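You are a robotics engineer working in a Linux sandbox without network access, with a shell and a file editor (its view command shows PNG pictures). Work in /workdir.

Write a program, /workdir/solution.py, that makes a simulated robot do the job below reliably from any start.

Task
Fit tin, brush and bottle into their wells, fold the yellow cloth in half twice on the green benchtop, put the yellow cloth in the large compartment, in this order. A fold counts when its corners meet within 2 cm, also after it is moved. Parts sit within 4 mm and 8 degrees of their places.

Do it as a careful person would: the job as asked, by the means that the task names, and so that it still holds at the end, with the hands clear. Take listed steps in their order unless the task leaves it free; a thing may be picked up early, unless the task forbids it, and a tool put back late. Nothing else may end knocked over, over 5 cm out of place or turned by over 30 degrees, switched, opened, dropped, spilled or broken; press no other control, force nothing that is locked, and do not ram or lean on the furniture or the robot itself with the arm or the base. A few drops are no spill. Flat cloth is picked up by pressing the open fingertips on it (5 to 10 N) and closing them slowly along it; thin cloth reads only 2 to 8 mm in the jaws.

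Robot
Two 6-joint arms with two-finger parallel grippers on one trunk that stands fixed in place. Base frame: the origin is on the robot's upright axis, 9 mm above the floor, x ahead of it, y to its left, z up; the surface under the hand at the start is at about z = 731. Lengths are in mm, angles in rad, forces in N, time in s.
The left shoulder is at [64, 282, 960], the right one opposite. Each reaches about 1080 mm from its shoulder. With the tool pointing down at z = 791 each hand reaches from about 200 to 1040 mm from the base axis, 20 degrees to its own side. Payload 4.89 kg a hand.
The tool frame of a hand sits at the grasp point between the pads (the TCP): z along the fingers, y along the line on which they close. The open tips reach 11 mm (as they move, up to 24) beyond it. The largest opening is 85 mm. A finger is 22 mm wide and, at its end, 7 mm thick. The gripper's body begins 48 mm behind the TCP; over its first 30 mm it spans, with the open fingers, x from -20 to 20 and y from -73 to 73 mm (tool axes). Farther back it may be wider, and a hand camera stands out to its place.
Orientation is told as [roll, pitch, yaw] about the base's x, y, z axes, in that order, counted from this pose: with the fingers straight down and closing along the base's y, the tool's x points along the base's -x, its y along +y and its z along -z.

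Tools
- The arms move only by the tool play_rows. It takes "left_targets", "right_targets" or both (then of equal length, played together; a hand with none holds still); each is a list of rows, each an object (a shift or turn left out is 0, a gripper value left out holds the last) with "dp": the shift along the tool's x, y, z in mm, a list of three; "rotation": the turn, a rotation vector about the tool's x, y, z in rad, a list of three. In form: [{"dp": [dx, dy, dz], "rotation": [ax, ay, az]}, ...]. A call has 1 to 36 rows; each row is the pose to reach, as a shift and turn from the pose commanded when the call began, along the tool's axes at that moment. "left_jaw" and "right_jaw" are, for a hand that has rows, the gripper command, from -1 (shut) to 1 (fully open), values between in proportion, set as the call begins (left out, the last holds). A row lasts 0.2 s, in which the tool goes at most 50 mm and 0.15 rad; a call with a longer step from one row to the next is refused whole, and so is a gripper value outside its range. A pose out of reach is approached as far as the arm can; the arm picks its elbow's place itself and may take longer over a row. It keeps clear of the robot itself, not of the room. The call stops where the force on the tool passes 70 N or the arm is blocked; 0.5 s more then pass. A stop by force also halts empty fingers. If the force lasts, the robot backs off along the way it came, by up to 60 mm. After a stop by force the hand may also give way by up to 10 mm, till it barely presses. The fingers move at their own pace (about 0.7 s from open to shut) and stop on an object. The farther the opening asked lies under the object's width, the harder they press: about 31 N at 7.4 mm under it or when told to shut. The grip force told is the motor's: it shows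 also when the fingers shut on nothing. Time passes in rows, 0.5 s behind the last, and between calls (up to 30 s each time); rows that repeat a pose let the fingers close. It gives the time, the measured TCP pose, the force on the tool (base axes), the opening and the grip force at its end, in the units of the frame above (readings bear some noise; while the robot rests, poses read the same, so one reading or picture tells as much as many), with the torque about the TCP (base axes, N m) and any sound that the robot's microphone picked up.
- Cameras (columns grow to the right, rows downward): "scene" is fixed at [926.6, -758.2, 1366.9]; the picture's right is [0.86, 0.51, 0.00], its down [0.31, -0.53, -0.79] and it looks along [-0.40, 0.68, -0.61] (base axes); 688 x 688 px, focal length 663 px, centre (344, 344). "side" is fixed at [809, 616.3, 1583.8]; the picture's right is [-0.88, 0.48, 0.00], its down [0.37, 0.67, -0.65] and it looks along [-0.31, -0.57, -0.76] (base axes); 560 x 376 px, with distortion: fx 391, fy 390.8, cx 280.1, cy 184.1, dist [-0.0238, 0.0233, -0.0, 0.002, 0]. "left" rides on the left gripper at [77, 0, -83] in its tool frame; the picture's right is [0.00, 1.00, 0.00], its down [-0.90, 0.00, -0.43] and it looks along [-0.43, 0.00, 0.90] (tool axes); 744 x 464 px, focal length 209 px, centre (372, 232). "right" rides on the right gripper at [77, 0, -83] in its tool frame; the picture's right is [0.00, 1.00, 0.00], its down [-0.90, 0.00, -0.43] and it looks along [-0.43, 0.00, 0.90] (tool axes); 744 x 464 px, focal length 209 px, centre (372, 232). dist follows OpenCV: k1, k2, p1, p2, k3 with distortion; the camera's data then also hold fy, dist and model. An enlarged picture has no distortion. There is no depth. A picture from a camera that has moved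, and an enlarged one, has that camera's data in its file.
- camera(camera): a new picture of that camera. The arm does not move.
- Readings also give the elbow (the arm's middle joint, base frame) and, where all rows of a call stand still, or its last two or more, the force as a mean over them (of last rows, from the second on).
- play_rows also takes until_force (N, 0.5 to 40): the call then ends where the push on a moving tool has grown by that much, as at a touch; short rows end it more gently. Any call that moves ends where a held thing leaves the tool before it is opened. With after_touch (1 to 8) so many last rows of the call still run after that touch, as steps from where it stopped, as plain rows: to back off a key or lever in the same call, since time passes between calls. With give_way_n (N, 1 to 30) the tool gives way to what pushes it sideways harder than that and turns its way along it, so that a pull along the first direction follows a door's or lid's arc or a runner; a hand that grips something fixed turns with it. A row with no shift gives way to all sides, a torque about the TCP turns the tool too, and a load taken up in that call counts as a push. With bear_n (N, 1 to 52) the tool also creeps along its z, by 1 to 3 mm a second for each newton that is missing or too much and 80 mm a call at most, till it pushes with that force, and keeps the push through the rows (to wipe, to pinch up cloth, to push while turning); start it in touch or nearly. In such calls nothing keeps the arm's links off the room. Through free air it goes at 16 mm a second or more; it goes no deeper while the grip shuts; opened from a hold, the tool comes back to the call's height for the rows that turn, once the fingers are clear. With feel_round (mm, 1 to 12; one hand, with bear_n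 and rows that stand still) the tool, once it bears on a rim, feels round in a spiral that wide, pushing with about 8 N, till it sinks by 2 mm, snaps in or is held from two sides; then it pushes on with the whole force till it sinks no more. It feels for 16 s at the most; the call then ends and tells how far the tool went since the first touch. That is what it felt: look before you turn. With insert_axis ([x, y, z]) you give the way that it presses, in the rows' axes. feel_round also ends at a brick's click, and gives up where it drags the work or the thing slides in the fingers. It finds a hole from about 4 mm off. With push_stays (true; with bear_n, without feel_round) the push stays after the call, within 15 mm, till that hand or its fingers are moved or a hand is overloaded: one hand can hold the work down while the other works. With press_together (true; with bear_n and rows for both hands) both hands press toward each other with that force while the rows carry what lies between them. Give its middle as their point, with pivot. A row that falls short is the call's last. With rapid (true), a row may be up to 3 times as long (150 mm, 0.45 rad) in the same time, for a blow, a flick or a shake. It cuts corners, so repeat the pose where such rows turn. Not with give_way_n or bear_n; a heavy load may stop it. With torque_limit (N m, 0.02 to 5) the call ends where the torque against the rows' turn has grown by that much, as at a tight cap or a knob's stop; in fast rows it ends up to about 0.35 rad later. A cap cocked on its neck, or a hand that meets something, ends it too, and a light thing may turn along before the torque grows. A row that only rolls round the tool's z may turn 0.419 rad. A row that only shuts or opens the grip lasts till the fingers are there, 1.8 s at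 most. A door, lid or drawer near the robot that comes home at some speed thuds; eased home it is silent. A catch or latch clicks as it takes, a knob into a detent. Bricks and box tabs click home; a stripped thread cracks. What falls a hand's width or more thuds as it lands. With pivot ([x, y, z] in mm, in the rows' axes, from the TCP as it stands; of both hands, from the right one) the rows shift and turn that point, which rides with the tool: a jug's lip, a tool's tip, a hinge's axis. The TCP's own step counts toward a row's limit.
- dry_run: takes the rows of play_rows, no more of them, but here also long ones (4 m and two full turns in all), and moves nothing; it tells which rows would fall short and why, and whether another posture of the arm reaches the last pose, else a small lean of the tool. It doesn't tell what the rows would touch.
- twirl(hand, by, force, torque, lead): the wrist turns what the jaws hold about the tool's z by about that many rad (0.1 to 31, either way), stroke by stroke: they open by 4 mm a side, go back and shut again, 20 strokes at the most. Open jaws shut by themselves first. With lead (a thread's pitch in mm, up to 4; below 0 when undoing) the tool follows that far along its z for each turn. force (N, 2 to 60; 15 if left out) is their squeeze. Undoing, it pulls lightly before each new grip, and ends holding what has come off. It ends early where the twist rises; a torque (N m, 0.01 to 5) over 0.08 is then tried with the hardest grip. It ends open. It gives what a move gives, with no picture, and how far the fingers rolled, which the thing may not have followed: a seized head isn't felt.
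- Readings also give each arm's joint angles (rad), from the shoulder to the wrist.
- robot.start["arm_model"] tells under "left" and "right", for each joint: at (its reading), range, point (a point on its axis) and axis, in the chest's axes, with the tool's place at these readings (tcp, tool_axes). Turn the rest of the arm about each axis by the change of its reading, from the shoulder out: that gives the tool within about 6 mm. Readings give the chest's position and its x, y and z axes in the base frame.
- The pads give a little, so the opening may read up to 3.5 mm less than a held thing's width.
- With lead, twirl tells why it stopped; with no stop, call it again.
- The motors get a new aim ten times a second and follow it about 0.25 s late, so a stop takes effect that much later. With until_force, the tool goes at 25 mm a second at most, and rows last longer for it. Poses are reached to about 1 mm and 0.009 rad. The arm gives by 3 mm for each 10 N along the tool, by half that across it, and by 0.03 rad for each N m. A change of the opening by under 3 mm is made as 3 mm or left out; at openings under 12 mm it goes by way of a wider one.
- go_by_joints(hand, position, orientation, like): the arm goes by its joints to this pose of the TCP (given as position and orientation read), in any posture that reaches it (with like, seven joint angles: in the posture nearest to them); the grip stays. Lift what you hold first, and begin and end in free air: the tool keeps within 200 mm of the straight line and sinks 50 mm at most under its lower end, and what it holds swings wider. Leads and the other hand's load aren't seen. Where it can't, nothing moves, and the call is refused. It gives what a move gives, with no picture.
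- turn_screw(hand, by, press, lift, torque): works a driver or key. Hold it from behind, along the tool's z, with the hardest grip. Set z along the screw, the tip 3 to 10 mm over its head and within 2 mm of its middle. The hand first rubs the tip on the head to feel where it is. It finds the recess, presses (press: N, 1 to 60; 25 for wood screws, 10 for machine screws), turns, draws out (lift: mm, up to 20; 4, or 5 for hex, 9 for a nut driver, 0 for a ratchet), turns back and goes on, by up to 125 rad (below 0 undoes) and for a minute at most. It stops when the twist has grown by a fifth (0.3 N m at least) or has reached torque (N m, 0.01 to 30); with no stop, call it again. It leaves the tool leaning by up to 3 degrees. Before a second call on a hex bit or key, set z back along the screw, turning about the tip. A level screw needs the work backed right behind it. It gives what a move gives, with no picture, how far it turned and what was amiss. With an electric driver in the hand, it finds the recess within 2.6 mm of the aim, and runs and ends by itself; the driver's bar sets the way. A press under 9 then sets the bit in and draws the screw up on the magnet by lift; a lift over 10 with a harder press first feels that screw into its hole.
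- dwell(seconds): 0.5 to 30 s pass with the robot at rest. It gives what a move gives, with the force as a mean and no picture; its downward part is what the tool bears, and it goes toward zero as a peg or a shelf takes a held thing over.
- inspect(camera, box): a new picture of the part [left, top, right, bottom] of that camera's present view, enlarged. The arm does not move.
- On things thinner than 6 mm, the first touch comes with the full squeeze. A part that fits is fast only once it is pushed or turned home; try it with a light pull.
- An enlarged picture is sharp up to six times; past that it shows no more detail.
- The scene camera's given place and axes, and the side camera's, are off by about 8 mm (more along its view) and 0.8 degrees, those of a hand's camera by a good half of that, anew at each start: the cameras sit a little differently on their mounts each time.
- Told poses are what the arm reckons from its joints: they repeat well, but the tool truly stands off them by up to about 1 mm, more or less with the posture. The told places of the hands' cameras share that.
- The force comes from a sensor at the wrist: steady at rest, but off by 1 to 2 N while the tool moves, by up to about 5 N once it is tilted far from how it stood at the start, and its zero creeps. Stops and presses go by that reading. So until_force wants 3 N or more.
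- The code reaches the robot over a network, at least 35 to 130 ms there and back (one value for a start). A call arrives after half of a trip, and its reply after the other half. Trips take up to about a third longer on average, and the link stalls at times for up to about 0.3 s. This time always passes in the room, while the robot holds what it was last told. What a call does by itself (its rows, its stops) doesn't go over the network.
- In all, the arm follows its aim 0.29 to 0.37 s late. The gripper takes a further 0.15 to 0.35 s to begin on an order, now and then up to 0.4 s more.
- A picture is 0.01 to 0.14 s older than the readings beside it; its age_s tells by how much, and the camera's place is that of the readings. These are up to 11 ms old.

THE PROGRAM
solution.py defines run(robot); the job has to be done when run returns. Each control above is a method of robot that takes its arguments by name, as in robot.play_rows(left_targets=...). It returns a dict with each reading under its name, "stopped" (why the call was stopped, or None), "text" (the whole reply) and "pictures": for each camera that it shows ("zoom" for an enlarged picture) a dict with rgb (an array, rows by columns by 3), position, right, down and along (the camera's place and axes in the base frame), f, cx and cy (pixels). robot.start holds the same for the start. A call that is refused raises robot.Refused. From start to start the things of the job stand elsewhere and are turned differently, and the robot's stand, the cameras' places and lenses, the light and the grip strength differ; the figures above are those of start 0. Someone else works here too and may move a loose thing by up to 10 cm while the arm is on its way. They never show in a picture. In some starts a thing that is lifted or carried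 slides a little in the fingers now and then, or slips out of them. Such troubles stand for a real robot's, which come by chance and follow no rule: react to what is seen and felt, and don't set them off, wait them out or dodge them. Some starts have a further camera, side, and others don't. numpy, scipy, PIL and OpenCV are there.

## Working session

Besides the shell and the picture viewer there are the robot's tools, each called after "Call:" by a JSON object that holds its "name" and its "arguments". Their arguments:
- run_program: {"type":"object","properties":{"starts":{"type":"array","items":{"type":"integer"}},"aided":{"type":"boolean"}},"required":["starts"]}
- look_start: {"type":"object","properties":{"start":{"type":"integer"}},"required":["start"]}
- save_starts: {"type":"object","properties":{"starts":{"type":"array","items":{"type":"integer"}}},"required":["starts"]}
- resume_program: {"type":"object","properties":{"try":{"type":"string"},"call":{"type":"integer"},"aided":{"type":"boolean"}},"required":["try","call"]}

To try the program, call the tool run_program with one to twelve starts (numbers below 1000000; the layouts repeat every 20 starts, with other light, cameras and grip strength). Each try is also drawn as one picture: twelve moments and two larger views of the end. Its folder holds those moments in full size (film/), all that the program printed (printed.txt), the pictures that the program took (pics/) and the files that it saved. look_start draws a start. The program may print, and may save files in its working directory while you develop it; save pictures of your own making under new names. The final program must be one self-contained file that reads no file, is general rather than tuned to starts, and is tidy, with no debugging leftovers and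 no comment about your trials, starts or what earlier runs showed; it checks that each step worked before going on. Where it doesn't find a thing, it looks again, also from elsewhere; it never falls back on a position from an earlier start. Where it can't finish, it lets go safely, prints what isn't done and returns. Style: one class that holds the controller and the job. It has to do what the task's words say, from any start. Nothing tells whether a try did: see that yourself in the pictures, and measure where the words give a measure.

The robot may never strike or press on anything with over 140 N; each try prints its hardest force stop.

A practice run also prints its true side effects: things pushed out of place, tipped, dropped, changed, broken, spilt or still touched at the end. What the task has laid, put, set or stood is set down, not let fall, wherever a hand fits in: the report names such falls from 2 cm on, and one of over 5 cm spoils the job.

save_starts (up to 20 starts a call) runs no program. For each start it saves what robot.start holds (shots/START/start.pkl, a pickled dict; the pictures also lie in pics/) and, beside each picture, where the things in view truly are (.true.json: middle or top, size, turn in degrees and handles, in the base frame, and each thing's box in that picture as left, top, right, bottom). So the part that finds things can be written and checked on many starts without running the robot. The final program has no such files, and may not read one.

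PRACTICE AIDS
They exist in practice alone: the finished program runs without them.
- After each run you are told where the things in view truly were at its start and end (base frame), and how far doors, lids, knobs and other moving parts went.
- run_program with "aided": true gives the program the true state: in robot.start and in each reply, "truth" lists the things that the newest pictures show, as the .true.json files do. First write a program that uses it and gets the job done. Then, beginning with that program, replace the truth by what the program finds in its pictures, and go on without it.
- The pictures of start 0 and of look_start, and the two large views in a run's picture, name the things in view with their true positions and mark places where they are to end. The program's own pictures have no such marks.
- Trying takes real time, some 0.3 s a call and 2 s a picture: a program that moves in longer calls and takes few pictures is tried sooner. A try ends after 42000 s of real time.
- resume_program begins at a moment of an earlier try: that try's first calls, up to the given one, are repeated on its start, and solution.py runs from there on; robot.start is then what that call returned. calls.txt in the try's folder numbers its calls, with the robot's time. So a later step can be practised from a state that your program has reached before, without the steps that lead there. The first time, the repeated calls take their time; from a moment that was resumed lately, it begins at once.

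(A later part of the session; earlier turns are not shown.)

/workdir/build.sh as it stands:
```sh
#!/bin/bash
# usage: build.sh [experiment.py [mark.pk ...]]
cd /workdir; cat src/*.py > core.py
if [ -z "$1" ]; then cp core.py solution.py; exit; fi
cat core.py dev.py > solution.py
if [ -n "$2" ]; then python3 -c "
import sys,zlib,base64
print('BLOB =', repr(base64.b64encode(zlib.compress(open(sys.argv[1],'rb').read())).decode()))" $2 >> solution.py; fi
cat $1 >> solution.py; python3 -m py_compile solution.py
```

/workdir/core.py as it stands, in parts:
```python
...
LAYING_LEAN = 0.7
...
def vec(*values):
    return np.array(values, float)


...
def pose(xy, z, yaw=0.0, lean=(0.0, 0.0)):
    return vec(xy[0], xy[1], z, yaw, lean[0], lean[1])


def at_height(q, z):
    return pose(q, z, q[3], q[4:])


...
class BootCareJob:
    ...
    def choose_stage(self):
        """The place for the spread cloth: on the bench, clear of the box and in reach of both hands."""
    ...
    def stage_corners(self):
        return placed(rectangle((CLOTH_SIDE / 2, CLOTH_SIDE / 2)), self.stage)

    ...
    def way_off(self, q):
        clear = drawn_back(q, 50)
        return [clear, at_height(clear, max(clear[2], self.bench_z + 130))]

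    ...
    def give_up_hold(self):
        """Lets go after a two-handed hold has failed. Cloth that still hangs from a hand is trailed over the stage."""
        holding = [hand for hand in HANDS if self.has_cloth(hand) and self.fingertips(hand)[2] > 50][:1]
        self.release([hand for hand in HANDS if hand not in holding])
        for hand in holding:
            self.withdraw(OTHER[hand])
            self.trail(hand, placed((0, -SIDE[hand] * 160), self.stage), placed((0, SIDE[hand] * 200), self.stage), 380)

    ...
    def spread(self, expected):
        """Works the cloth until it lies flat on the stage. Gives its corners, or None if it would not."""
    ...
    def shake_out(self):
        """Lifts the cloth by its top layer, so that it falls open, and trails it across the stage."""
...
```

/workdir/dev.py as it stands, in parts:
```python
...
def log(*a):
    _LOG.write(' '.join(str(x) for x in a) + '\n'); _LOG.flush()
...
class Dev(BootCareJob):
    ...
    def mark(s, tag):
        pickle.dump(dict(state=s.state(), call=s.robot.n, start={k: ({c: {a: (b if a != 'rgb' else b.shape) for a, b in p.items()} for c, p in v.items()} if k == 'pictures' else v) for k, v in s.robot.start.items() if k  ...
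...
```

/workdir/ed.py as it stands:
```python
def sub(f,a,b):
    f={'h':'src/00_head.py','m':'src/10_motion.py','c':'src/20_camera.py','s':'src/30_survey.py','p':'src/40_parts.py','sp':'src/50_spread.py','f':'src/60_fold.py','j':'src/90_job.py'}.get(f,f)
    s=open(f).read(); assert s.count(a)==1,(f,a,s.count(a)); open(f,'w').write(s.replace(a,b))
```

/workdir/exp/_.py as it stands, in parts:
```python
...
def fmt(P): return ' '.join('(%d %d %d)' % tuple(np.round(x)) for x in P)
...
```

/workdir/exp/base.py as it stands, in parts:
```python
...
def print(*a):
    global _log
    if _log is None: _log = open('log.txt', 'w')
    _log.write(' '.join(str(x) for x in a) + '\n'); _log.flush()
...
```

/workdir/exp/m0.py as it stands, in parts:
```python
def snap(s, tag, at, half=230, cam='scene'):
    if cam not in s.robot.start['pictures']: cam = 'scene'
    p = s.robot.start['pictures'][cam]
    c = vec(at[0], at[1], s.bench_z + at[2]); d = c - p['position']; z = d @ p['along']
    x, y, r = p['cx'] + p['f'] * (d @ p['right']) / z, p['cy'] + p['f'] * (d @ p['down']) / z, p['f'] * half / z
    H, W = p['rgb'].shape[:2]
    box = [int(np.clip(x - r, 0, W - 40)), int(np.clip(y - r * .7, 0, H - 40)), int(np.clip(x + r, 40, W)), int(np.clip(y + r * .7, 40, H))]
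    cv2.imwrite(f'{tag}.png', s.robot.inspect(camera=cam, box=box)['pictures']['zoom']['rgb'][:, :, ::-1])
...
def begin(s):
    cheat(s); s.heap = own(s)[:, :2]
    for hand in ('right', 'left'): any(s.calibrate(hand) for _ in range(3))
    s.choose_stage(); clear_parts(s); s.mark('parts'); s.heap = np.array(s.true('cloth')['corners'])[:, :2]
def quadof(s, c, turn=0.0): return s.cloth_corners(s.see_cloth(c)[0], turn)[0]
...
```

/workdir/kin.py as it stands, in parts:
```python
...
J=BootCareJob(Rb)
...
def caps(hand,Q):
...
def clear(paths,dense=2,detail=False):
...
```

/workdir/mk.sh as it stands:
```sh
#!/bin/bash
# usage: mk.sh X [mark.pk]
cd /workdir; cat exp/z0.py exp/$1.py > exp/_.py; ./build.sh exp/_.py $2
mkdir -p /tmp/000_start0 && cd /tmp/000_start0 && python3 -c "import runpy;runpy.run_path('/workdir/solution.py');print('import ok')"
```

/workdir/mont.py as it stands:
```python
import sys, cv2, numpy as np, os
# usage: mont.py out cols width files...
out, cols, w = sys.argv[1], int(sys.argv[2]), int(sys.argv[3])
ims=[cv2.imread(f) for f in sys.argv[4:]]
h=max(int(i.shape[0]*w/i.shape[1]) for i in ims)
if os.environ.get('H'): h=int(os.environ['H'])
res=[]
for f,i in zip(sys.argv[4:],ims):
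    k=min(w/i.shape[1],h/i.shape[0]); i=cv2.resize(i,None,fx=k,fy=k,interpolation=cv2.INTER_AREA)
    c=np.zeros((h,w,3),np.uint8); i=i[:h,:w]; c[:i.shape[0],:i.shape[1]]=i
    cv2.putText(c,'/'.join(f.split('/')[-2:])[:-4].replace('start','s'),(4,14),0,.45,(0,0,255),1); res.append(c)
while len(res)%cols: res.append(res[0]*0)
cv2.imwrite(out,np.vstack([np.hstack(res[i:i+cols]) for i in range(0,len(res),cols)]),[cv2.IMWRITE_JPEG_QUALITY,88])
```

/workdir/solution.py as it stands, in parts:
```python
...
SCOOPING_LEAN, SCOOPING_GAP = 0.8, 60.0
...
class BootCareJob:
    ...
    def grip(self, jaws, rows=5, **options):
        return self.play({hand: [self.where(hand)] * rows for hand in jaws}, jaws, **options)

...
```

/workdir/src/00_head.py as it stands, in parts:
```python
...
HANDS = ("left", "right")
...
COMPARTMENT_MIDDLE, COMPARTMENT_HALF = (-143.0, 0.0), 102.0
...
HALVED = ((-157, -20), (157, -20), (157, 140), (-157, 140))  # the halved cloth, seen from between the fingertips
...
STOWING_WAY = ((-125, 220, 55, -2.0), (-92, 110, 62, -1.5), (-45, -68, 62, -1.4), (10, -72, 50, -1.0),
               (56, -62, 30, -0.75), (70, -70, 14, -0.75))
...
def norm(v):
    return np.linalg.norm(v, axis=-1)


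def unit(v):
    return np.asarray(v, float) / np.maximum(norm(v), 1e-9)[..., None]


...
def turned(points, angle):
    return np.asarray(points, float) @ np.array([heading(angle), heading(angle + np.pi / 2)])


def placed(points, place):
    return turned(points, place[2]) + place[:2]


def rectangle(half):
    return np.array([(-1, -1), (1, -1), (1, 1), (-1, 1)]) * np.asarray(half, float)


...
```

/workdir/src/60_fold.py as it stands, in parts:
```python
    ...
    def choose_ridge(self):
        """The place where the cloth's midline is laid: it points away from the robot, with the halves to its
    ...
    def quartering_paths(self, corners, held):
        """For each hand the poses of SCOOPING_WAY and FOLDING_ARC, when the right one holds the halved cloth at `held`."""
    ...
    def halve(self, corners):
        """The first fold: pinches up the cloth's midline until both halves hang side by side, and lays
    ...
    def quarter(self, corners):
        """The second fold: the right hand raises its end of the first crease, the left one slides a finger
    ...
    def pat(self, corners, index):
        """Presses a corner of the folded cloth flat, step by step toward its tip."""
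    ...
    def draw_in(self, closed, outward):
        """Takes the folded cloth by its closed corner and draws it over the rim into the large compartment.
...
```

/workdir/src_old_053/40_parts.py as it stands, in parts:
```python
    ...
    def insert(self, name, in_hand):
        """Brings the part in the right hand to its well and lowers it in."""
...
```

View /workdir/view/m.jpg

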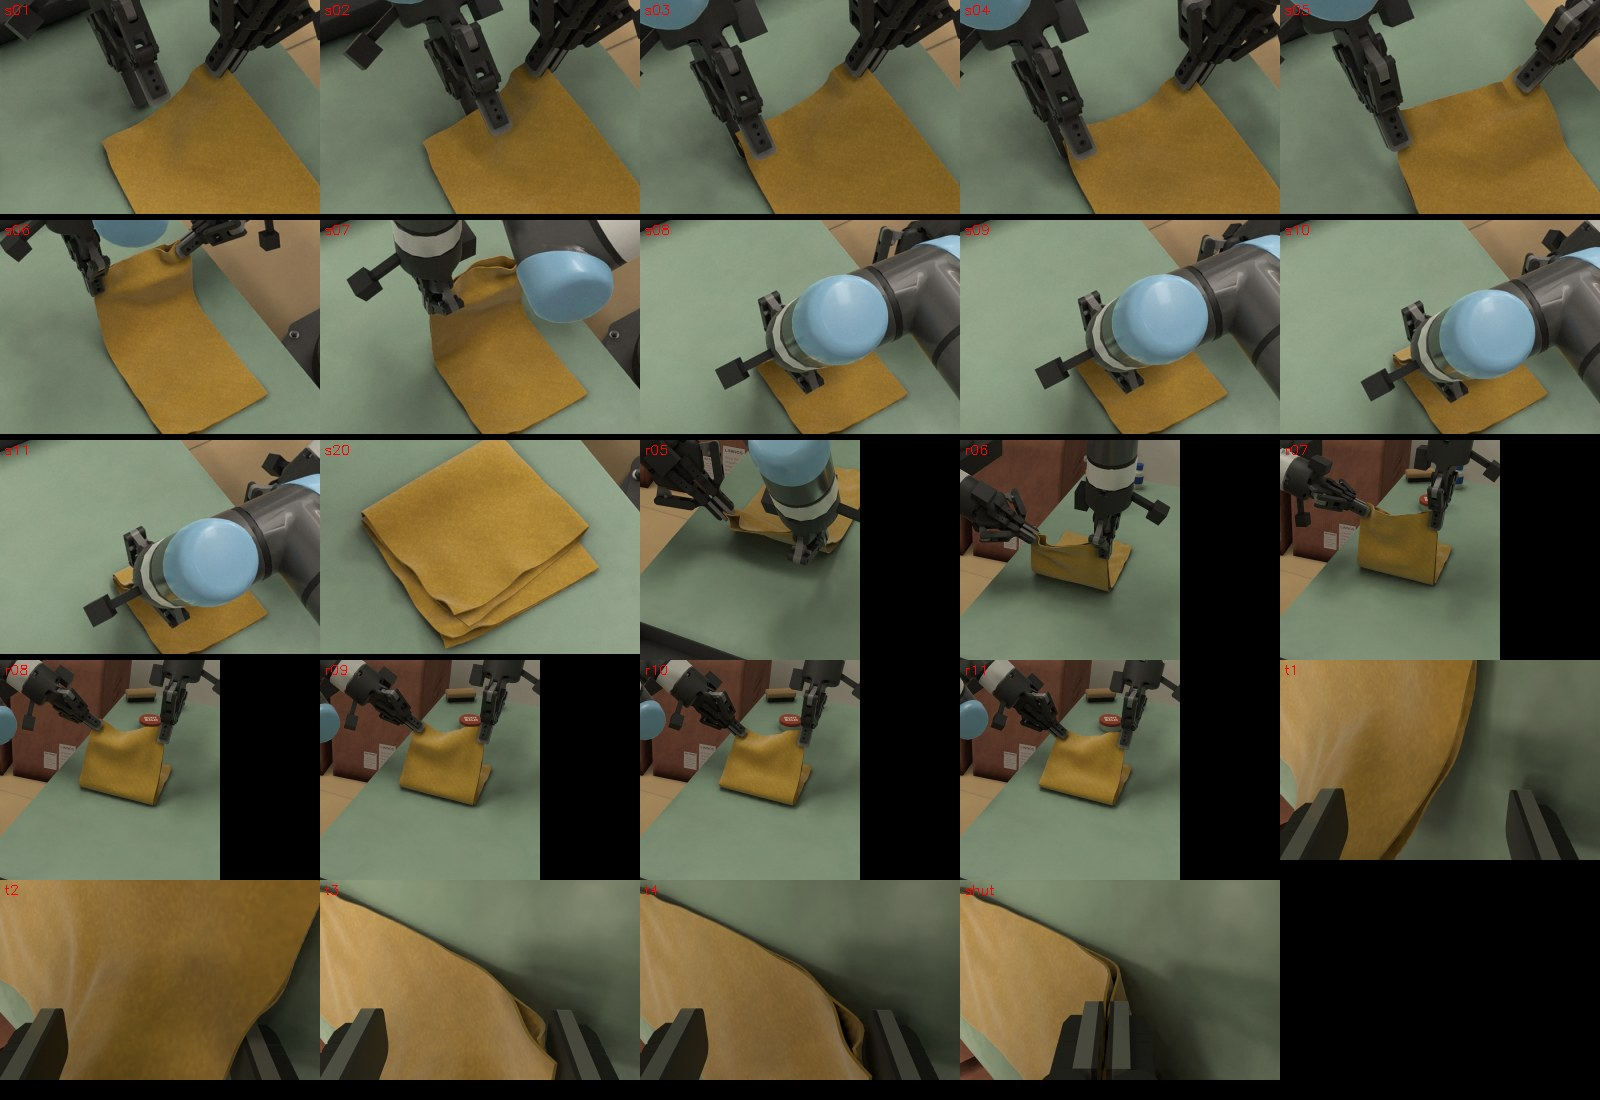

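```bash
cd /workdir && python3 - <<'E'
from ed import sub
sub('f','height, 0, (SCOOPING_LEAN, 0))','height, -np.pi / 2, (SCOOPING_LEAN, 0))')
sub('f','-up * grip[0], 0, (lean, 0))','-up * grip[0], -np.pi / 2, (lean, 0))')
E
grep -n -B1 -A8 "^SCOOPING_LEAN" runs/081_start0/solution.py; grep -n "^FACE_GRIP\|^LANDING" runs/081_start0/solution.py;  cat scan3.py; cat kin.py
```

```text
58-# high the other hand raises that end meanwhile.
59:SCOOPING_LEAN, SCOOPING_GAP = 0.8, 60.0
60-SCOOPING_WAY = ((-5, 75, 45, 15), (5, 70, 25, 75), (48, 70, 25, 75), (46, 14, 25, 75), (46, 14, 25, 35))
61-
62-# The fingertips' way around the second crease: ahead and up in lengths of the flap, the left hand's
63-# share of its lean, the right hand's share of half a turn, and its lean.
64-FOLDING_ARC = ((-0.78, 0.36, 0.9, 0.15, 0.9), (-0.4, 0.74, 0.3, 0.35, 1.2), (0.0, 0.95, -0.2, 0.55, 1.3),
65-               (0.45, 0.8, -0.8, 0.78, 1.1), (0.8, 0.41, -1.0, 0.93, 0.85), (0.93, 0.21, -1.0, 1.0, 0.8),
66-               (1.0, 0.13, -1.0, 1.0, 0.8))
67-
50:FACE_GRIP = (20.0, 14.0)  # how far from its end and from its hems the halved cloth is gripped
51:LANDING_SHIFT = (0.0, 0.0)
from scan import *
G=[(0.07,469,-289),(0.10,481,-364),(-0.23,455,-327),(0.09,336,-295),(0.23,507,-216),(0.16,321,-280),(-0.21,413,-239),(-0.24,499,-283),(-0.26,520,-210),(0.26,520,-210),(0,520,-210),(-0.26,310,-210),(0.26,310,-210),(0.26,310,-370)]
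def show(c): return ' '.join(f'{k}={v:.0f}' for k,v in c.items() if k in NEED and v<NEED[k]+25)+' '+(c['who'] if c['arm']<60 else '')
for a,v0,wall in G:
    T=vec(0,0,a); J.bench=placed(rectangle((345,610))+(v0+345,wall+230),T); J.box=vec(*placed((v0+293,wall-106),T),a)
    J.choose_stage(); J.choose_ridge()
    p1=J.halving_paths(J.stage_corners()); p2=J.quartering_paths(placed(HALVED,J.ridge),placed((-143,0),J.ridge))
    print(a,v0,wall,'stage',J.stage[:2].round(),'ridge',J.ridge[:2],'closed',(turned(J.ridge[:2]-J.box[:2],-a)+(143,-20)).round(),'leans',p1['left'][0][4:].round(2),p1['left'][-1][4:].round(2),p2['left'][-1][4:].round(2),p2['right'][-1][4:].round(2))
    print('      F1',show(clear(full(p1),detail=True)),'| F2',show(clear(off(p2),detail=True)))
import numpy as np, pickle, re
exec(open('core.py').read())
class Rb: start=pickle.load(open('shots/0/start.pkl','rb'))
J=BootCareJob(Rb)
def axes_of(Q):
    Z=np.zeros(len(Q)); return (Rotation.from_rotvec(np.c_[Q[:,5],-Q[:,4],Z])*Rotation.from_rotvec(np.c_[Z,Z,Q[:,3]])).as_matrix()*[-1,1,-1]
NAMES=['base','sh','upper','elbow','fore','w1','w2','w3','body','knuck','fing','cam']
RAD=np.array([60,60,50,55,38,40,40,40,40,20,14,22.])
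def caps(hand,Q):
    S=SIDE[hand]; A=axes_of(Q); z=A[:,:,2]; T=Q[:,:3]; B=vec(60,420*S,960)
    W3=T-242*z; d=W3-B; r=np.hypot(d[:,0],d[:,1]); ang=np.arctan2(d[:,1],d[:,0])+S*np.arcsin(134/np.maximum(r,135))
    f=np.c_[np.cos(ang),np.sin(ang),0*ang]; n=np.c_[-np.sin(ang),np.cos(ang),0*ang]; up=vec(0,0,1)
    a5=unit(np.cross(n,-z)); W2=W3-100*a5
    o=((W2-B)*f).sum(1); h=W2[:,2]-960; L=np.hypot(o,h); reach=817-L; L=np.clip(L,40,816.9)
    t=np.arctan2(h,o)+np.arccos((425**2+L**2-392**2)/(850*L)); E=B+425*(np.cos(t)[:,None]*f+np.sin(t)[:,None]*up)
    i=-S*n; W1=W2-127*i; Bb=B+0*T
    seg=[(Bb-160*up,Bb+20*up),(B+38*i,B+158*i),(B+138*i,E+138*i-(E-B)*25/425),(E+27*i,E+147*i),(E+7*i,W1),(W1-20*i,W1+120*i),(W2-10*a5,W2+110*a5),(W3-20*z,W3+80*z),(T-142*z,T-95*z),(T-63*z-48*A[:,:,1],T-63*z+48*A[:,:,1]),(T-50*z,T+10*z),(T+A@vec(77,0,-83),T+A@vec(82,0,-100))]
    # wrist roll from straight
    x=-A[:,:,0]; j6=np.arctan2((np.cross(a5,x)*-z).sum(1),(a5*x).sum(1)); rough=Q[:,3]-ang; j6=rough+wrap(j6-rough)
    return np.array(seg).transpose(2,0,1,3),reach,j6,np.arcsin(abs((n*z).sum(1)))
def segd(P,Q):
    p,u=P[...,0,:],P[...,1,:]-P[...,0,:]; q,v=Q[...,0,:],Q[...,1,:]-Q[...,0,:]; w=p-q
    a,b,c,d,e=(u*u).sum(-1),(u*v).sum(-1),(v*v).sum(-1),(u*w).sum(-1),(v*w).sum(-1)
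    s=np.clip((b*e-c*d)/np.maximum(a*c-b*b,1e-6),0,1); t=np.clip((b*s+e)/c,0,1); s=np.clip((b*t-d)/a,0,1)
    return norm(w+s[...,None]*u-t[...,None]*v)
SELF=[(i,j) for i in (0,1,2) for j in range(5,12)]
def clear(paths,dense=2,detail=False):
    Q={}
    for h in HANDS:
        p=np.array(paths[h]); t=np.linspace(0,len(p)-1,(len(p)-1)*dense+1); Q[h]=np.array([np.interp(t,np.arange(len(p)),c) for c in p.T]).T
    (L,rl,jl,sl),(R,rr,jr,sr)=caps('left',Q['left']),caps('right',Q['right'])
    D=segd(L[:,:,None],R[:,None])-RAD[:,None]-RAD
    I,K=np.array(SELF).T
    S=[segd(C[:,I],C[:,K])-RAD[I]-RAD[K] for C in (L,R)]
    out=dict(arm=D.min(),sl=S[0].min(),sr=S[1].min(),rl=rl.min(),rr=rr.min(),jl=(3.05-abs(jl).max())*200,jr=(3.05-abs(jr).max())*200,sing=(1.4-max(sl.max(),sr.max()))*200)
    if detail:
        k=np.unravel_index(D.argmin(),D.shape); out['who']=f'{k[0]/dense}:{NAMES[k[1]]}-{NAMES[k[2]]}'
        out['self']=[f'{k[0]/dense}:'+'-'.join(NAMES[i] for i in SELF[k[1]]) for k in (np.unravel_index(x.argmin(),x.shape) for x in S)]
    return out
def full(paths): return {h:[drawn_back(p[0],100),drawn_back(p[0],35)]+p+J.way_off(p[-1]) for h,p in paths.items()}
if __name__=='__main__':
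    rows=[]
    for st,(a,z) in enumerate(zip((-0.25,0,0.25,0.5),(731,738,739,750))):
        J.bench_z=z
        for l in open(f'runs/082_start{st}/log.txt'):
            m=re.match(r'(\d+) (F.) \d\d (.*)',l)
            if not m: continue
            for k,y in enumerate(range(-60,241,60)):
                end=vec(int(m[1]),y,a); txt=m[3][19*k+5:19*k+19].strip()
                p=J.quartering_paths(placed(rectangle((79,157))+(61,0),end),placed((0,-143),end),0.7) if m[2]=='F2' else J.halving_paths(placed(rectangle((155,155))+(110,0),end),end)
                rows.append((m[2],end,txt,clear(full(p),detail=True)))
    ok=[r for r in rows if r[3]['rl']>0]
    print('arm', [(round(r[3]['arm']),r[3]['who'],r[2]) for r in sorted(ok,key=lambda r:-r[3]['arm']) if r[0]=='F2'][:22])
    print('reach',[(round(r[3]['rl']),'j3' in r[2] or 'S' in r[2]) for r in sorted(rows,key=lambda r:r[3]['rl']) if -5<r[3]['rl']<70])
    for h in 'lr': print('self',h,[(round(r[3]['s'+h]),r[3]['self'][h=='r'],bool(re.search(h+r'\d+B',r[2]))) for r in sorted(rows,key=lambda r:r[3]['s'+h]) if -15<r[3]['s'+h]<45 or r[3]['s'+h]>0 and re.search(h+r'\d+B',r[2])][:30])
```

```bash
cd /workdir && python3 - <<'E'
from ed import sub
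sub('h','''SCOOPING_WAY = ((-20, -50, 40, 15, 0.7), (0, -54, 25, 75, 0.95), (45, -54, 25, 75, 0.95), (45, -24, 25, 75, 0.95),
                (45, -24, 25, 45, 0.9))''','''SCOOPING_WAY = ((-5, -70, 45, 15), (5, -70, 25, 75), (48, -70, 25, 75), (46, -14, 25, 75), (46, -14, 25, 35))''')
sub('h','''then the
# height and lean of the other hand, which raises that end meanwhile.''','''then the
# height to which the other hand raises that end meanwhile.''')
sub('h','FACE_GRIP = (27.0, -12.0)','FACE_GRIP = (24.0, -14.0)')
sub('f','for ahead, aside, height, lift, tilt in','for ahead, aside, height, lift in')
sub('f','held + (lift - 15) * vec(0.35, 0.45), lift, np.pi, (0, tilt))','held + 0.35 * (lift - 15), lift, np.pi, (0, LAYING_LEAN))')
E
cat src/*.py > core.py; python3 scan3.py
```

```text
0.07 469 -289 stage [670.  27.] ridge [635.  70.] closed [ 19. 400.] leans [0. 0.] [-0.06  0.7 ] [-0.62 -0.08] [-0.06  0.8 ]
      F1 rl=-3  | F2 arm=34 rl=0 2.0:knuck-fing
0.1 481 -364 stage [673.   7.] ridge [645.  70.] closed [ 18. 455.] leans [0. 0.] [-0.02  0.68] [-0.6  -0.08] [-0.06  0.8 ]
      F1 rl=2  | F2 arm=34 rl=-4 2.0:knuck-fing
-0.23 455 -327 stage [664.  29.] ridge [685.  50.] closed [ 51. 618.] leans [0. 0.] [0.13 0.61] [-0.45 -0.13] [-0.06  0.8 ]
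      F1 arm=48 rl=9 jr=21 9.0:cam-cam | F2 arm=34 rl=4 2.0:knuck-fing
0.09 336 -295 stage [661.  19.] ridge [590.  70.] closed [108. 398.] leans [0. 0.] [-0.06  0.7 ] [-0.7  -0.06] [-0.06  0.8 ]
      F1   | F2 arm=34 rl=20 2.0:knuck-fing
0.23 507 -216 stage [663. 196.] ridge [670.  90.] closed [ 16. 237.] leans [0. 0.] [-0.    0.67] [-0.52 -0.1 ] [-0.06  0.8 ]
      F1 rl=1  | F2 arm=34 rl=1 2.0:knuck-fing
0.16 321 -280 stage [655.  85.] ridge [590.  70.] closed [123. 341.] leans [0. 0.] [-0.06  0.7 ] [-0.7  -0.06] [-0.06  0.8 ]
      F1   | F2 arm=34 rl=20 2.0:knuck-fing
-0.21 413 -239 stage [617. -29.] ridge [640.  70.] closed [ 48. 527.] leans [0. 0.] [-0.04  0.69] [-0.62 -0.08] [-0.06  0.8 ]
      F1 rl=-0  | F2 arm=34 rl=-5 2.0:knuck-fing
-0.24 499 -283 stage [722.  91.] ridge [730.  30.] closed [ 53. 572.] leans [0. 0.] [0.29 0.54] [-0.28 -0.19] [-0.06  0.8 ]
      F1 arm=32 rl=18 jr=8 9.0:cam-cam | F2 arm=34 rl=15 jr=22 2.0:knuck-fing
-0.26 520 -210 stage [743.  71.] ridge [760.  40.] closed [ 54. 530.] leans [ 0.02 -0.01] [0.37 0.51] [-0.2 -0.2] [-0.05  0.81]
      F1 arm=26 rl=19 jr=10 9.0:cam-cam | F2 arm=34 rl=14 rr=27 jr=23 2.0:knuck-fing
0.26 520 -210 stage [666. 219.] ridge [680. 120.] closed [ 18. 237.] leans [0. 0.] [-0.02  0.68] [-0.5 -0.1] [-0.06  0.8 ]
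      F1 rl=4  | F2 arm=34 rl=2 2.0:knuck-fing
0 520 -210 stage [700.  60.] ridge [695.  70.] closed [ 25. 366.] leans [0. 0.] [0.11 0.63] [-0.43 -0.13] [-0.06  0.8 ]
      F1 arm=50 rl=7 jr=29 9.0:cam-cam | F2 arm=34 rl=4 2.0:knuck-fing
-0.26 310 -210 stage [611. -38.] ridge [590.  70.] closed [ 92. 515.] leans [0. 0.] [-0.06  0.7 ] [-0.7  -0.06] [-0.06  0.8 ]
      F1   | F2 arm=34 rl=20 2.0:knuck-fing
0.26 310 -210 stage [637. 211.] ridge [590.  90.] closed [133. 231.] leans [0. 0.] [-0.06  0.7 ] [-0.7  -0.06] [-0.06  0.8 ]
      F1   | F2 arm=34 sl=37 rl=24 2.0:knuck-fing
0.26 310 -370 stage [625.  63.] ridge [590.  70.] closed [128. 372.] leans [0. 0.] [-0.06  0.7 ] [-0.7  -0.06] [-0.06  0.8 ]
      F1   | F2 arm=34 rl=20 2.0:knuck-fing
```

```bash
cd /workdir && ./mk.sh g3 runs/020_start0/mark_flat.pk; cd runs/083_start0; sed -n '308,320p' calls.txt | cut -c1-250; H=300 python3 ../../mont.py ../../view/m.jpg 3 480 v053.png v055.png v057.png v017.png v018.png v004.png
```

```text
import ok
308 826.2 s play_rows
309 827.8 s play_rows
310 832.5 s play_rows
311 834.2 s play_rows
312 834.3 s camera
313 835.4 s play_rows
314 835.4 s camera
315 838.2 s play_rows
316 838.3 s camera
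317 838.5 s inspect
318 838.6 s inspect
319 842.7 s play_rows
320 844.6 s play_rows
```

View /workdir/view/m.jpg

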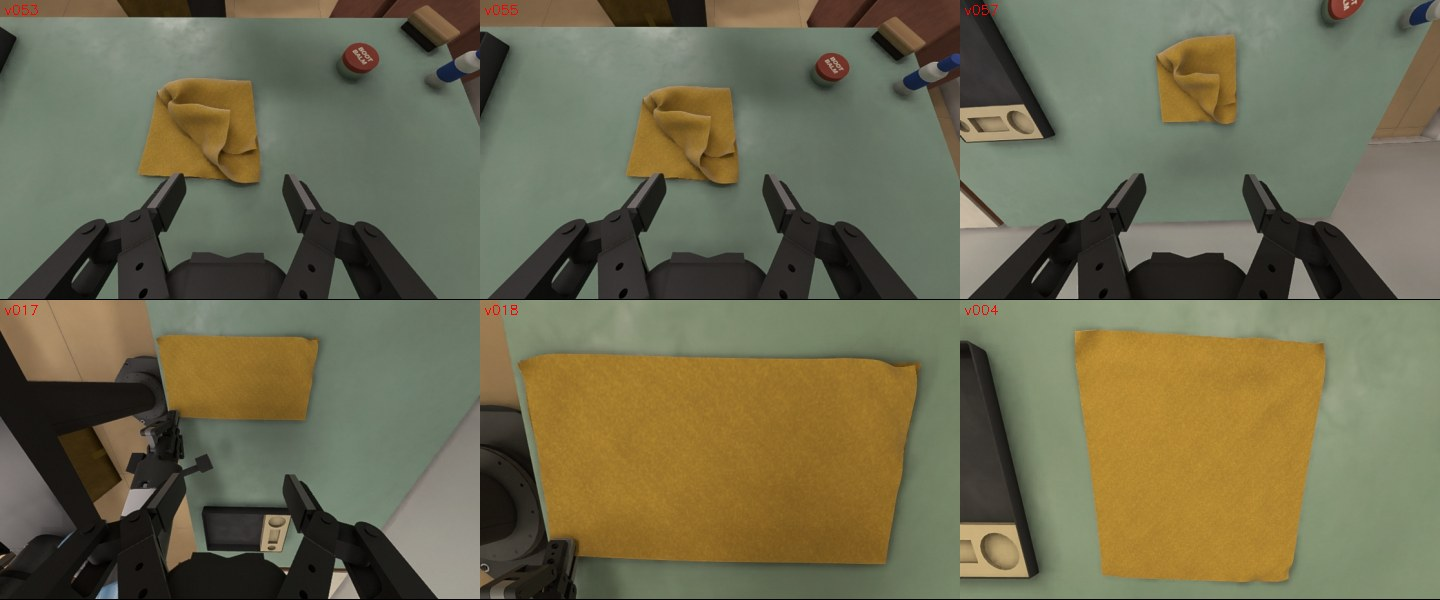

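```bash
cd /workdir && python3 - <<'E'
from ed import sub
sub('sp','''        return [clear, at_height(clear, max(clear[2], self.bench_z + 130))]''','''        return [pose(clear, clear[2], q[3], 0.8 * q[4:]), pose(clear, max(clear[2], self.bench_z + 130), q[3], 0.4 * q[4:])]''')
E
cat src/*.py > core.py; python3 scan3.py | grep F1; ./mk.sh g3 runs/020_start0/mark_flat.pk
```

```text
      F1 rl=26  | F2 arm=34 rl=0 2.0:knuck-fing
      F1 rl=28  | F2 arm=34 rl=-4 2.0:knuck-fing
      F1 arm=50 rl=27 jr=29 9.0:cam-cam | F2 arm=34 rl=4 2.0:knuck-fing
      F1   | F2 arm=34 rl=20 2.0:knuck-fing
      F1 rl=25  | F2 arm=34 rl=1 2.0:knuck-fing
      F1   | F2 arm=34 rl=20 2.0:knuck-fing
      F1 rl=27  | F2 arm=34 rl=-5 2.0:knuck-fing
      F1 arm=35 rl=21 jr=16 9.0:cam-cam | F2 arm=34 rl=15 jr=22 2.0:knuck-fing
      F1 arm=28 rl=14 jr=17 9.0:cam-cam | F2 arm=34 rl=14 rr=27 jr=23 2.0:knuck-fing
      F1 rl=27  | F2 arm=34 rl=2 2.0:knuck-fing
      F1 arm=52 rl=24 9.0:cam-cam | F2 arm=34 rl=4 2.0:knuck-fing
      F1   | F2 arm=34 rl=20 2.0:knuck-fing
      F1   | F2 arm=34 sl=37 rl=24 2.0:knuck-fing
      F1   | F2 arm=34 rl=20 2.0:knuck-fing
import ok
```

```bash
cd /workdir && grep -n "def off" -A3 scan.py; cat > /tmp/t.py <<'E'
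import sys; sys.path.insert(0,'/workdir')
from scan import *
for a,v0,wall in [(0.10,481,-364),(-0.26,520,-210)]:
    T=vec(0,0,a); J.bench=placed(rectangle((345,610))+(v0+345,wall+230),T); J.box=vec(*placed((v0+293,wall-106),T),a)
    J.choose_stage(); J.choose_ridge()
    p2=J.quartering_paths(placed(HALVED,J.ridge),placed((-143,0),J.ridge))
    for h in HANDS:
        p=p2[h]+J.way_off(p2[h][-1]); print(h,caps(h,np.array(p))[1].round())
E
python3 /tmp/t.py
```

```text
22:def off(p): return {h:q+[drawn_back(q[-1],50)] for h,q in p.items()}
23-if __name__=='__main__':
24-  out={}
25-  for side,ways in ((1,(-20,0,20,40,60,80)),(-1,(90,110,130,150,170,190))):
left [529. 519. 491. 533. 533. 525. 393. 248.  95.  28.  30.  28.  26.  76.]
right [380. 350. 350. 350. 371. 370. 329. 276. 211. 152. 131. 121. 124.  90.]
left [425. 415. 384. 421. 421. 409. 276. 132.  27.  32.  30.  27.  22.  31.]
right [295. 266. 266. 266. 286. 279. 234. 178. 112.  54.  33.  27.  30.   0.]
```

Call:
{"name": "resume_program", "arguments": {"try": "020_start0", "call": 259, "aided": true}}

```text
start 0: the program ran to its end; ended at 922 s after 93 calls; force stops 0; side effects: none; picture: runs/084_start0/film.png
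truly, at the start (base frame, mm): red balm tin middle [557.0, 405.0, 743.0], turned 30.0 degrees; boot brush middle [581.0, 296.0, 745.0], turned 75.0 degrees; small oil bottle middle [532.0, 163.0, 764.0], turned -27.0 degrees; yellow cloth middle [764.0, 230.0, 752.0], its own corners [[713.0, 371.0, 736.0], [737.0, 219.0, 731.0], [889.0, 146.0, 731.0], [675.0, 188.0, 731.0]], 28% lying open; green benchtop top [816.0, -4.0, 731.0], turned -86.0 degrees; large compartment top [644.0, -351.0, 735.0], turned -86.0 degrees; black care box middle [684.0, -348.0, 746.0], turned -86.0 degrees
truly, at the end (base frame, mm): red balm tin middle [557.0, 405.0, 743.0], turned 30.0 degrees; boot brush middle [476.0, 543.0, 745.0], turned 35.0 degrees; small oil bottle middle [576.0, 549.0, 764.0], turned 20.0 degrees; yellow cloth middle [633.0, -368.0, 740.0], its own corners [[539.0, -318.0, 735.0], [540.0, -322.0, 743.0], [546.0, -316.0, 742.0], [552.0, -327.0, 750.0]], 25% lying open; green benchtop top [816.0, -4.0, 731.0], turned -86.0 degrees; large compartment top [644.0, -351.0, 735.0], turned -86.0 degrees; black care box middle [684.0, -348.0, 746.0], turned -86.0 degrees
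```

```bash
cd /workdir; cut -c1-200 runs/084_start0/log.txt; cd runs/084_start0; H=220 python3 ../../mont.py ../../view/m.jpg 5 320 s0[1-7].png s11.png s2*.png t?.png shut.png $(ls o*.pk | tail -4 | sed 's/o/v/;s/pk/png/')
```

```text
ridge [625.    70.     0.08] stage [649.88  23.7    0.07]
SEE [4 745s] (-7 -124 0) (-6 188 9) (-306 190 11) (-318 -111 7) open 1.0 quad [317. 310. 313. 316.] stray 8 [6. 4. 8. 7.]
REL down (0 0 2) (-9 -3 11) (2 -4 17) (0 0 8) base [-31. 229.]
W [2.3, 2.9]
REL fold1 (0 0 2) (-8 -3 12) (2 -4 17) (0 0 8) base [-32. 228.]
SEE [18 789s] (-32 228 2) (-40 224 12) (-341 219 17) (-342 223 8) open 0.51 quad [322. 159. 312. 157.] stray 18 [18.  2.  2.  5.]
corners (-161 -13 0) (161 -19 0) (155 140 0) (-157 144 0)
MARK once0 call 18
19 every row is in reach
1 True (0 0 0) (0 0 0) (-1 -6 0) (-3 -11 -2) | (54 -8 2) (53 -18 8) [59.9, 2.3]
2 True (0 0 0) (0 0 0) (-1 -8 -5) (0 -15 -1) | (52 -41 -22) (49 -45 -19) [59.9, 2.9]
3 True (0 0 0) (0 0 0) (8 -1 15) (12 2 17) | (3 -19 -30) (10 -22 -23) [59.9, 2.3]
4 True (0 0 0) (0 0 0) (11 -6 15) (15 -1 18) | (-2 -17 -28) (7 -20 -22) [59.9, 2.9]
W [2.3, 2.9] (-3 0 -21) (4 -1 -20)
5 True (0 0 0) (0 0 0) (38 -7 48) (39 -4 56) | (-3 1 -21) (4 0 -20) [2.3, 2.9]
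6 True (0 0 0) (-1 0 0) (97 -7 101) (98 -4 110) | (-3 1 -20) (4 0 -21) [2.3, 2.9]
7 True (0 0 0) (-1 0 0) (156 -8 129) (157 -5 139) | (-3 0 -20) (4 0 -21) [2.3, 2.9]
8 True (0 0 0) (-1 0 0) (224 -7 106) (225 -4 117) | (-3 1 -21) (4 -1 -22) [2.3, 2.9]
9 True (0 0 0) (-1 0 1) (271 -7 52) (273 -4 64) | (-2 0 -20) (5 -1 -22) [2.3, 2.9]
10 True (0 0 0) (-1 0 0) (288 -6 26) (290 -4 37) | (-2 0 -20) (4 -1 -22) [2.3, 2.9]
11 True (0 0 0) (-1 0 1) (297 -8 16) (299 -5 27) | (-3 0 -20) (4 -1 -22) [2.3, 2.9]
REL down (0 0 2) (-9 -3 13) (-12 -16 33) (-11 -9 35) xy 19 3d 36 base [-32. 228.]
W [2.3, 2.9]
SEE [54 837s] (-32 228 2) (-39 225 11) (-31 218 9) (-36 221 21) open 0.26 quad [158. 159. 157. 159.] stray 3 [1. 2. 3. 1.]
REL fold2 (0 0 2) (-7 -2 11) (1 -10 9) (-3 -7 21) xy 11 3d 20 base [-32. 228.]
REL patted (0 0 2) (-3 -2 7) (2 -9 5) (-4 -6 15) xy 9 3d 14 base [-32. 229.]
SEE [71 865s] (-32 229 2) (-35 227 7) (-30 220 5) (-37 223 15) open 0.26 quad [158. 158. 156. 160.] stray 3 [2. 2. 2. 2.]
MARK twice0 call 71
REL down (0 0 20) (-3 -1 19) (0 -9 17) (-12 -9 25) xy 15 3d 15 base [-298. -295.]
W [85.1, 3.2]
REL stowed (0 0 20) (-3 -1 19) (1 -9 17) (-12 -9 25) xy 15 3d 15 base [-298. -295.]
SEE [84 907s] (-298 -295 20) (-297 -298 19) (-290 -292 17) (-287 -305 25) open 0.25 quad [150. 153. 169. 163.] stray 7 [ 3. -3.  7.  6.]
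REL patted (0 0 4) (-4 0 12) (0 -7 11) (-12 -10 19) xy 15 3d 21 base [-298. -294.]
SEE [92 921s] (-298 -294 4) (-298 -298 12) (-291 -292 11) (-286 -304 19) open 0.25 quad [150. 152. 168. 162.] stray 10 [ 5. -4.  7. 10.]
END 921.4 real 765.4973182678223 cpu 3.011920333
```

View /workdir/view/m.jpg

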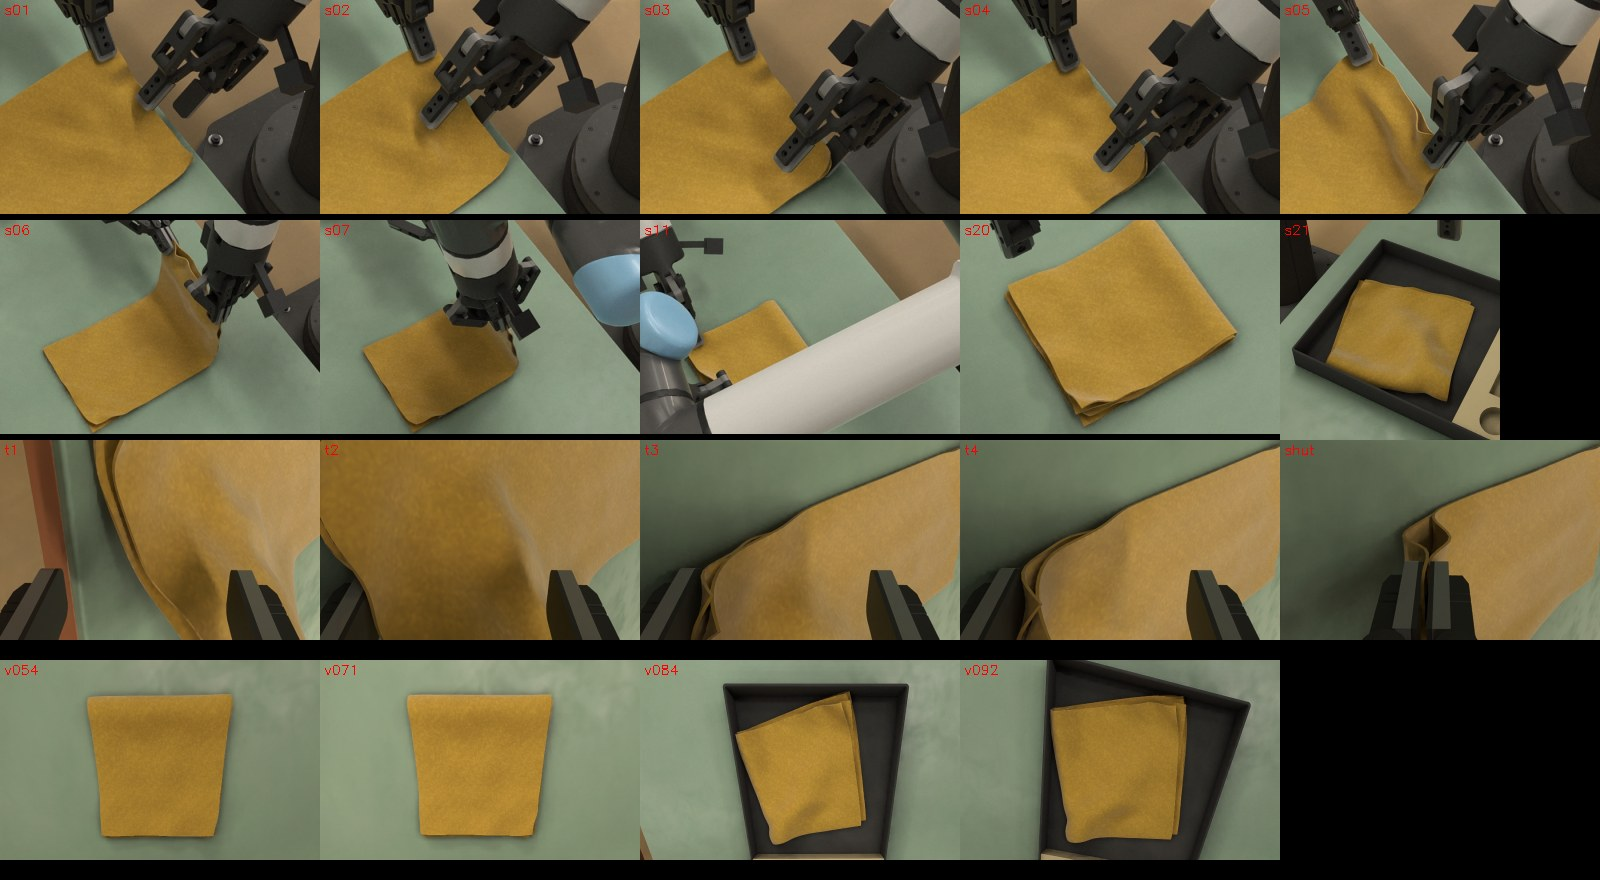

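```bash
cd /workdir && python3 - <<'E'
from ed import sub
sub('h','(46, -14, 25, 75), (46, -14, 25, 35))','(48, -17, 25, 75), (48, -17, 25, 35))')
sub('h','FACE_GRIP = (24.0, -14.0)','FACE_GRIP = (24.0, -12.0)')
sub('h','LANDING_SHIFT = (0.0, 0.0)','LANDING_SHIFT = (2.0, 0.0)')
E
cat exp/m0.py - > exp/h1.py <<'E'
WAYS = [STOWING_WAY,
        ((-115, 220, 55, -2.0), (-75, 110, 62, -1.55), (-25, -68, 62, -1.4), (25, -72, 50, -1.05), (58, -62, 30, -0.8), (72, -72, 14, -0.8)),
        ((-115, 220, 70, -2.0), (-75, 110, 100, -1.55), (-45, -20, 110, -1.4), (10, -40, 90, -1.05), (52, -56, 45, -0.8), (72, -72, 14, -0.8))]
def cyc(s, c, n, cycle):
    global STOWING_WAY
    if c is None: return
    if not s.halve(c): return s.give_up_hold()
    c = quadof(s, placed(HALVED, s.ridge)); log('corners', fmt(np.column_stack([turned(c - s.ridge[:2], -s.ridge[2]), np.zeros(4)])))
    if norm(c - placed(HALVED, s.ridge)).max() > 45: return s.give_up_hold()
    snap(s, f'once{cycle}', vec(*c.mean(0), 0), 230)
    if not s.quarter(c): return s.give_up_hold()
    c = quadof(s, placed(rectangle((80, 80)) + (78, 60), s.ridge))
    if abs(norm(c - np.roll(c, 1, 0)) - 160).max() > 25: return
    s.pat(c, 2); c = quadof(s, c); snap(s, f'twice{cycle}', vec(*c.mean(0), 0), 140); s.corners = c; s.mark(f'twice{cycle}')
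    k = (1, 2, 1, 2, 0)[n % 5]; STOWING_WAY = WAYS[k]; log('VARIANT', k)
    hold = s.draw_in(c[0], unit(c[0] - c[2])); c = quadof(s, placed(rectangle((80, 80)) + COMPARTMENT_MIDDLE, s.box), 1.5)
    log('INBOX', fmt(np.column_stack([turned(c - s.box[:2], -s.box[2]) - COMPARTMENT_MIDDLE, np.zeros(4)])))
    s.pat(c, 2); c = quadof(s, c, 1.5); snap(s, f'boxed{cycle}', vec(*c.mean(0), 0), 140)
@guarded
def run(s):
    begin(s); s.choose_ridge(); log('ridge', s.ridge, 'stage', s.stage); expected = s.heap; t0 = time.time()
    for cycle in range(6):
        cyc(s, s.spread(expected), START + cycle, cycle)
        if time.time() - t0 > 1800: break
        s.shake_out(); expected = s.stage_corners()
E
./mk.sh h1
```

```text
import ok
```

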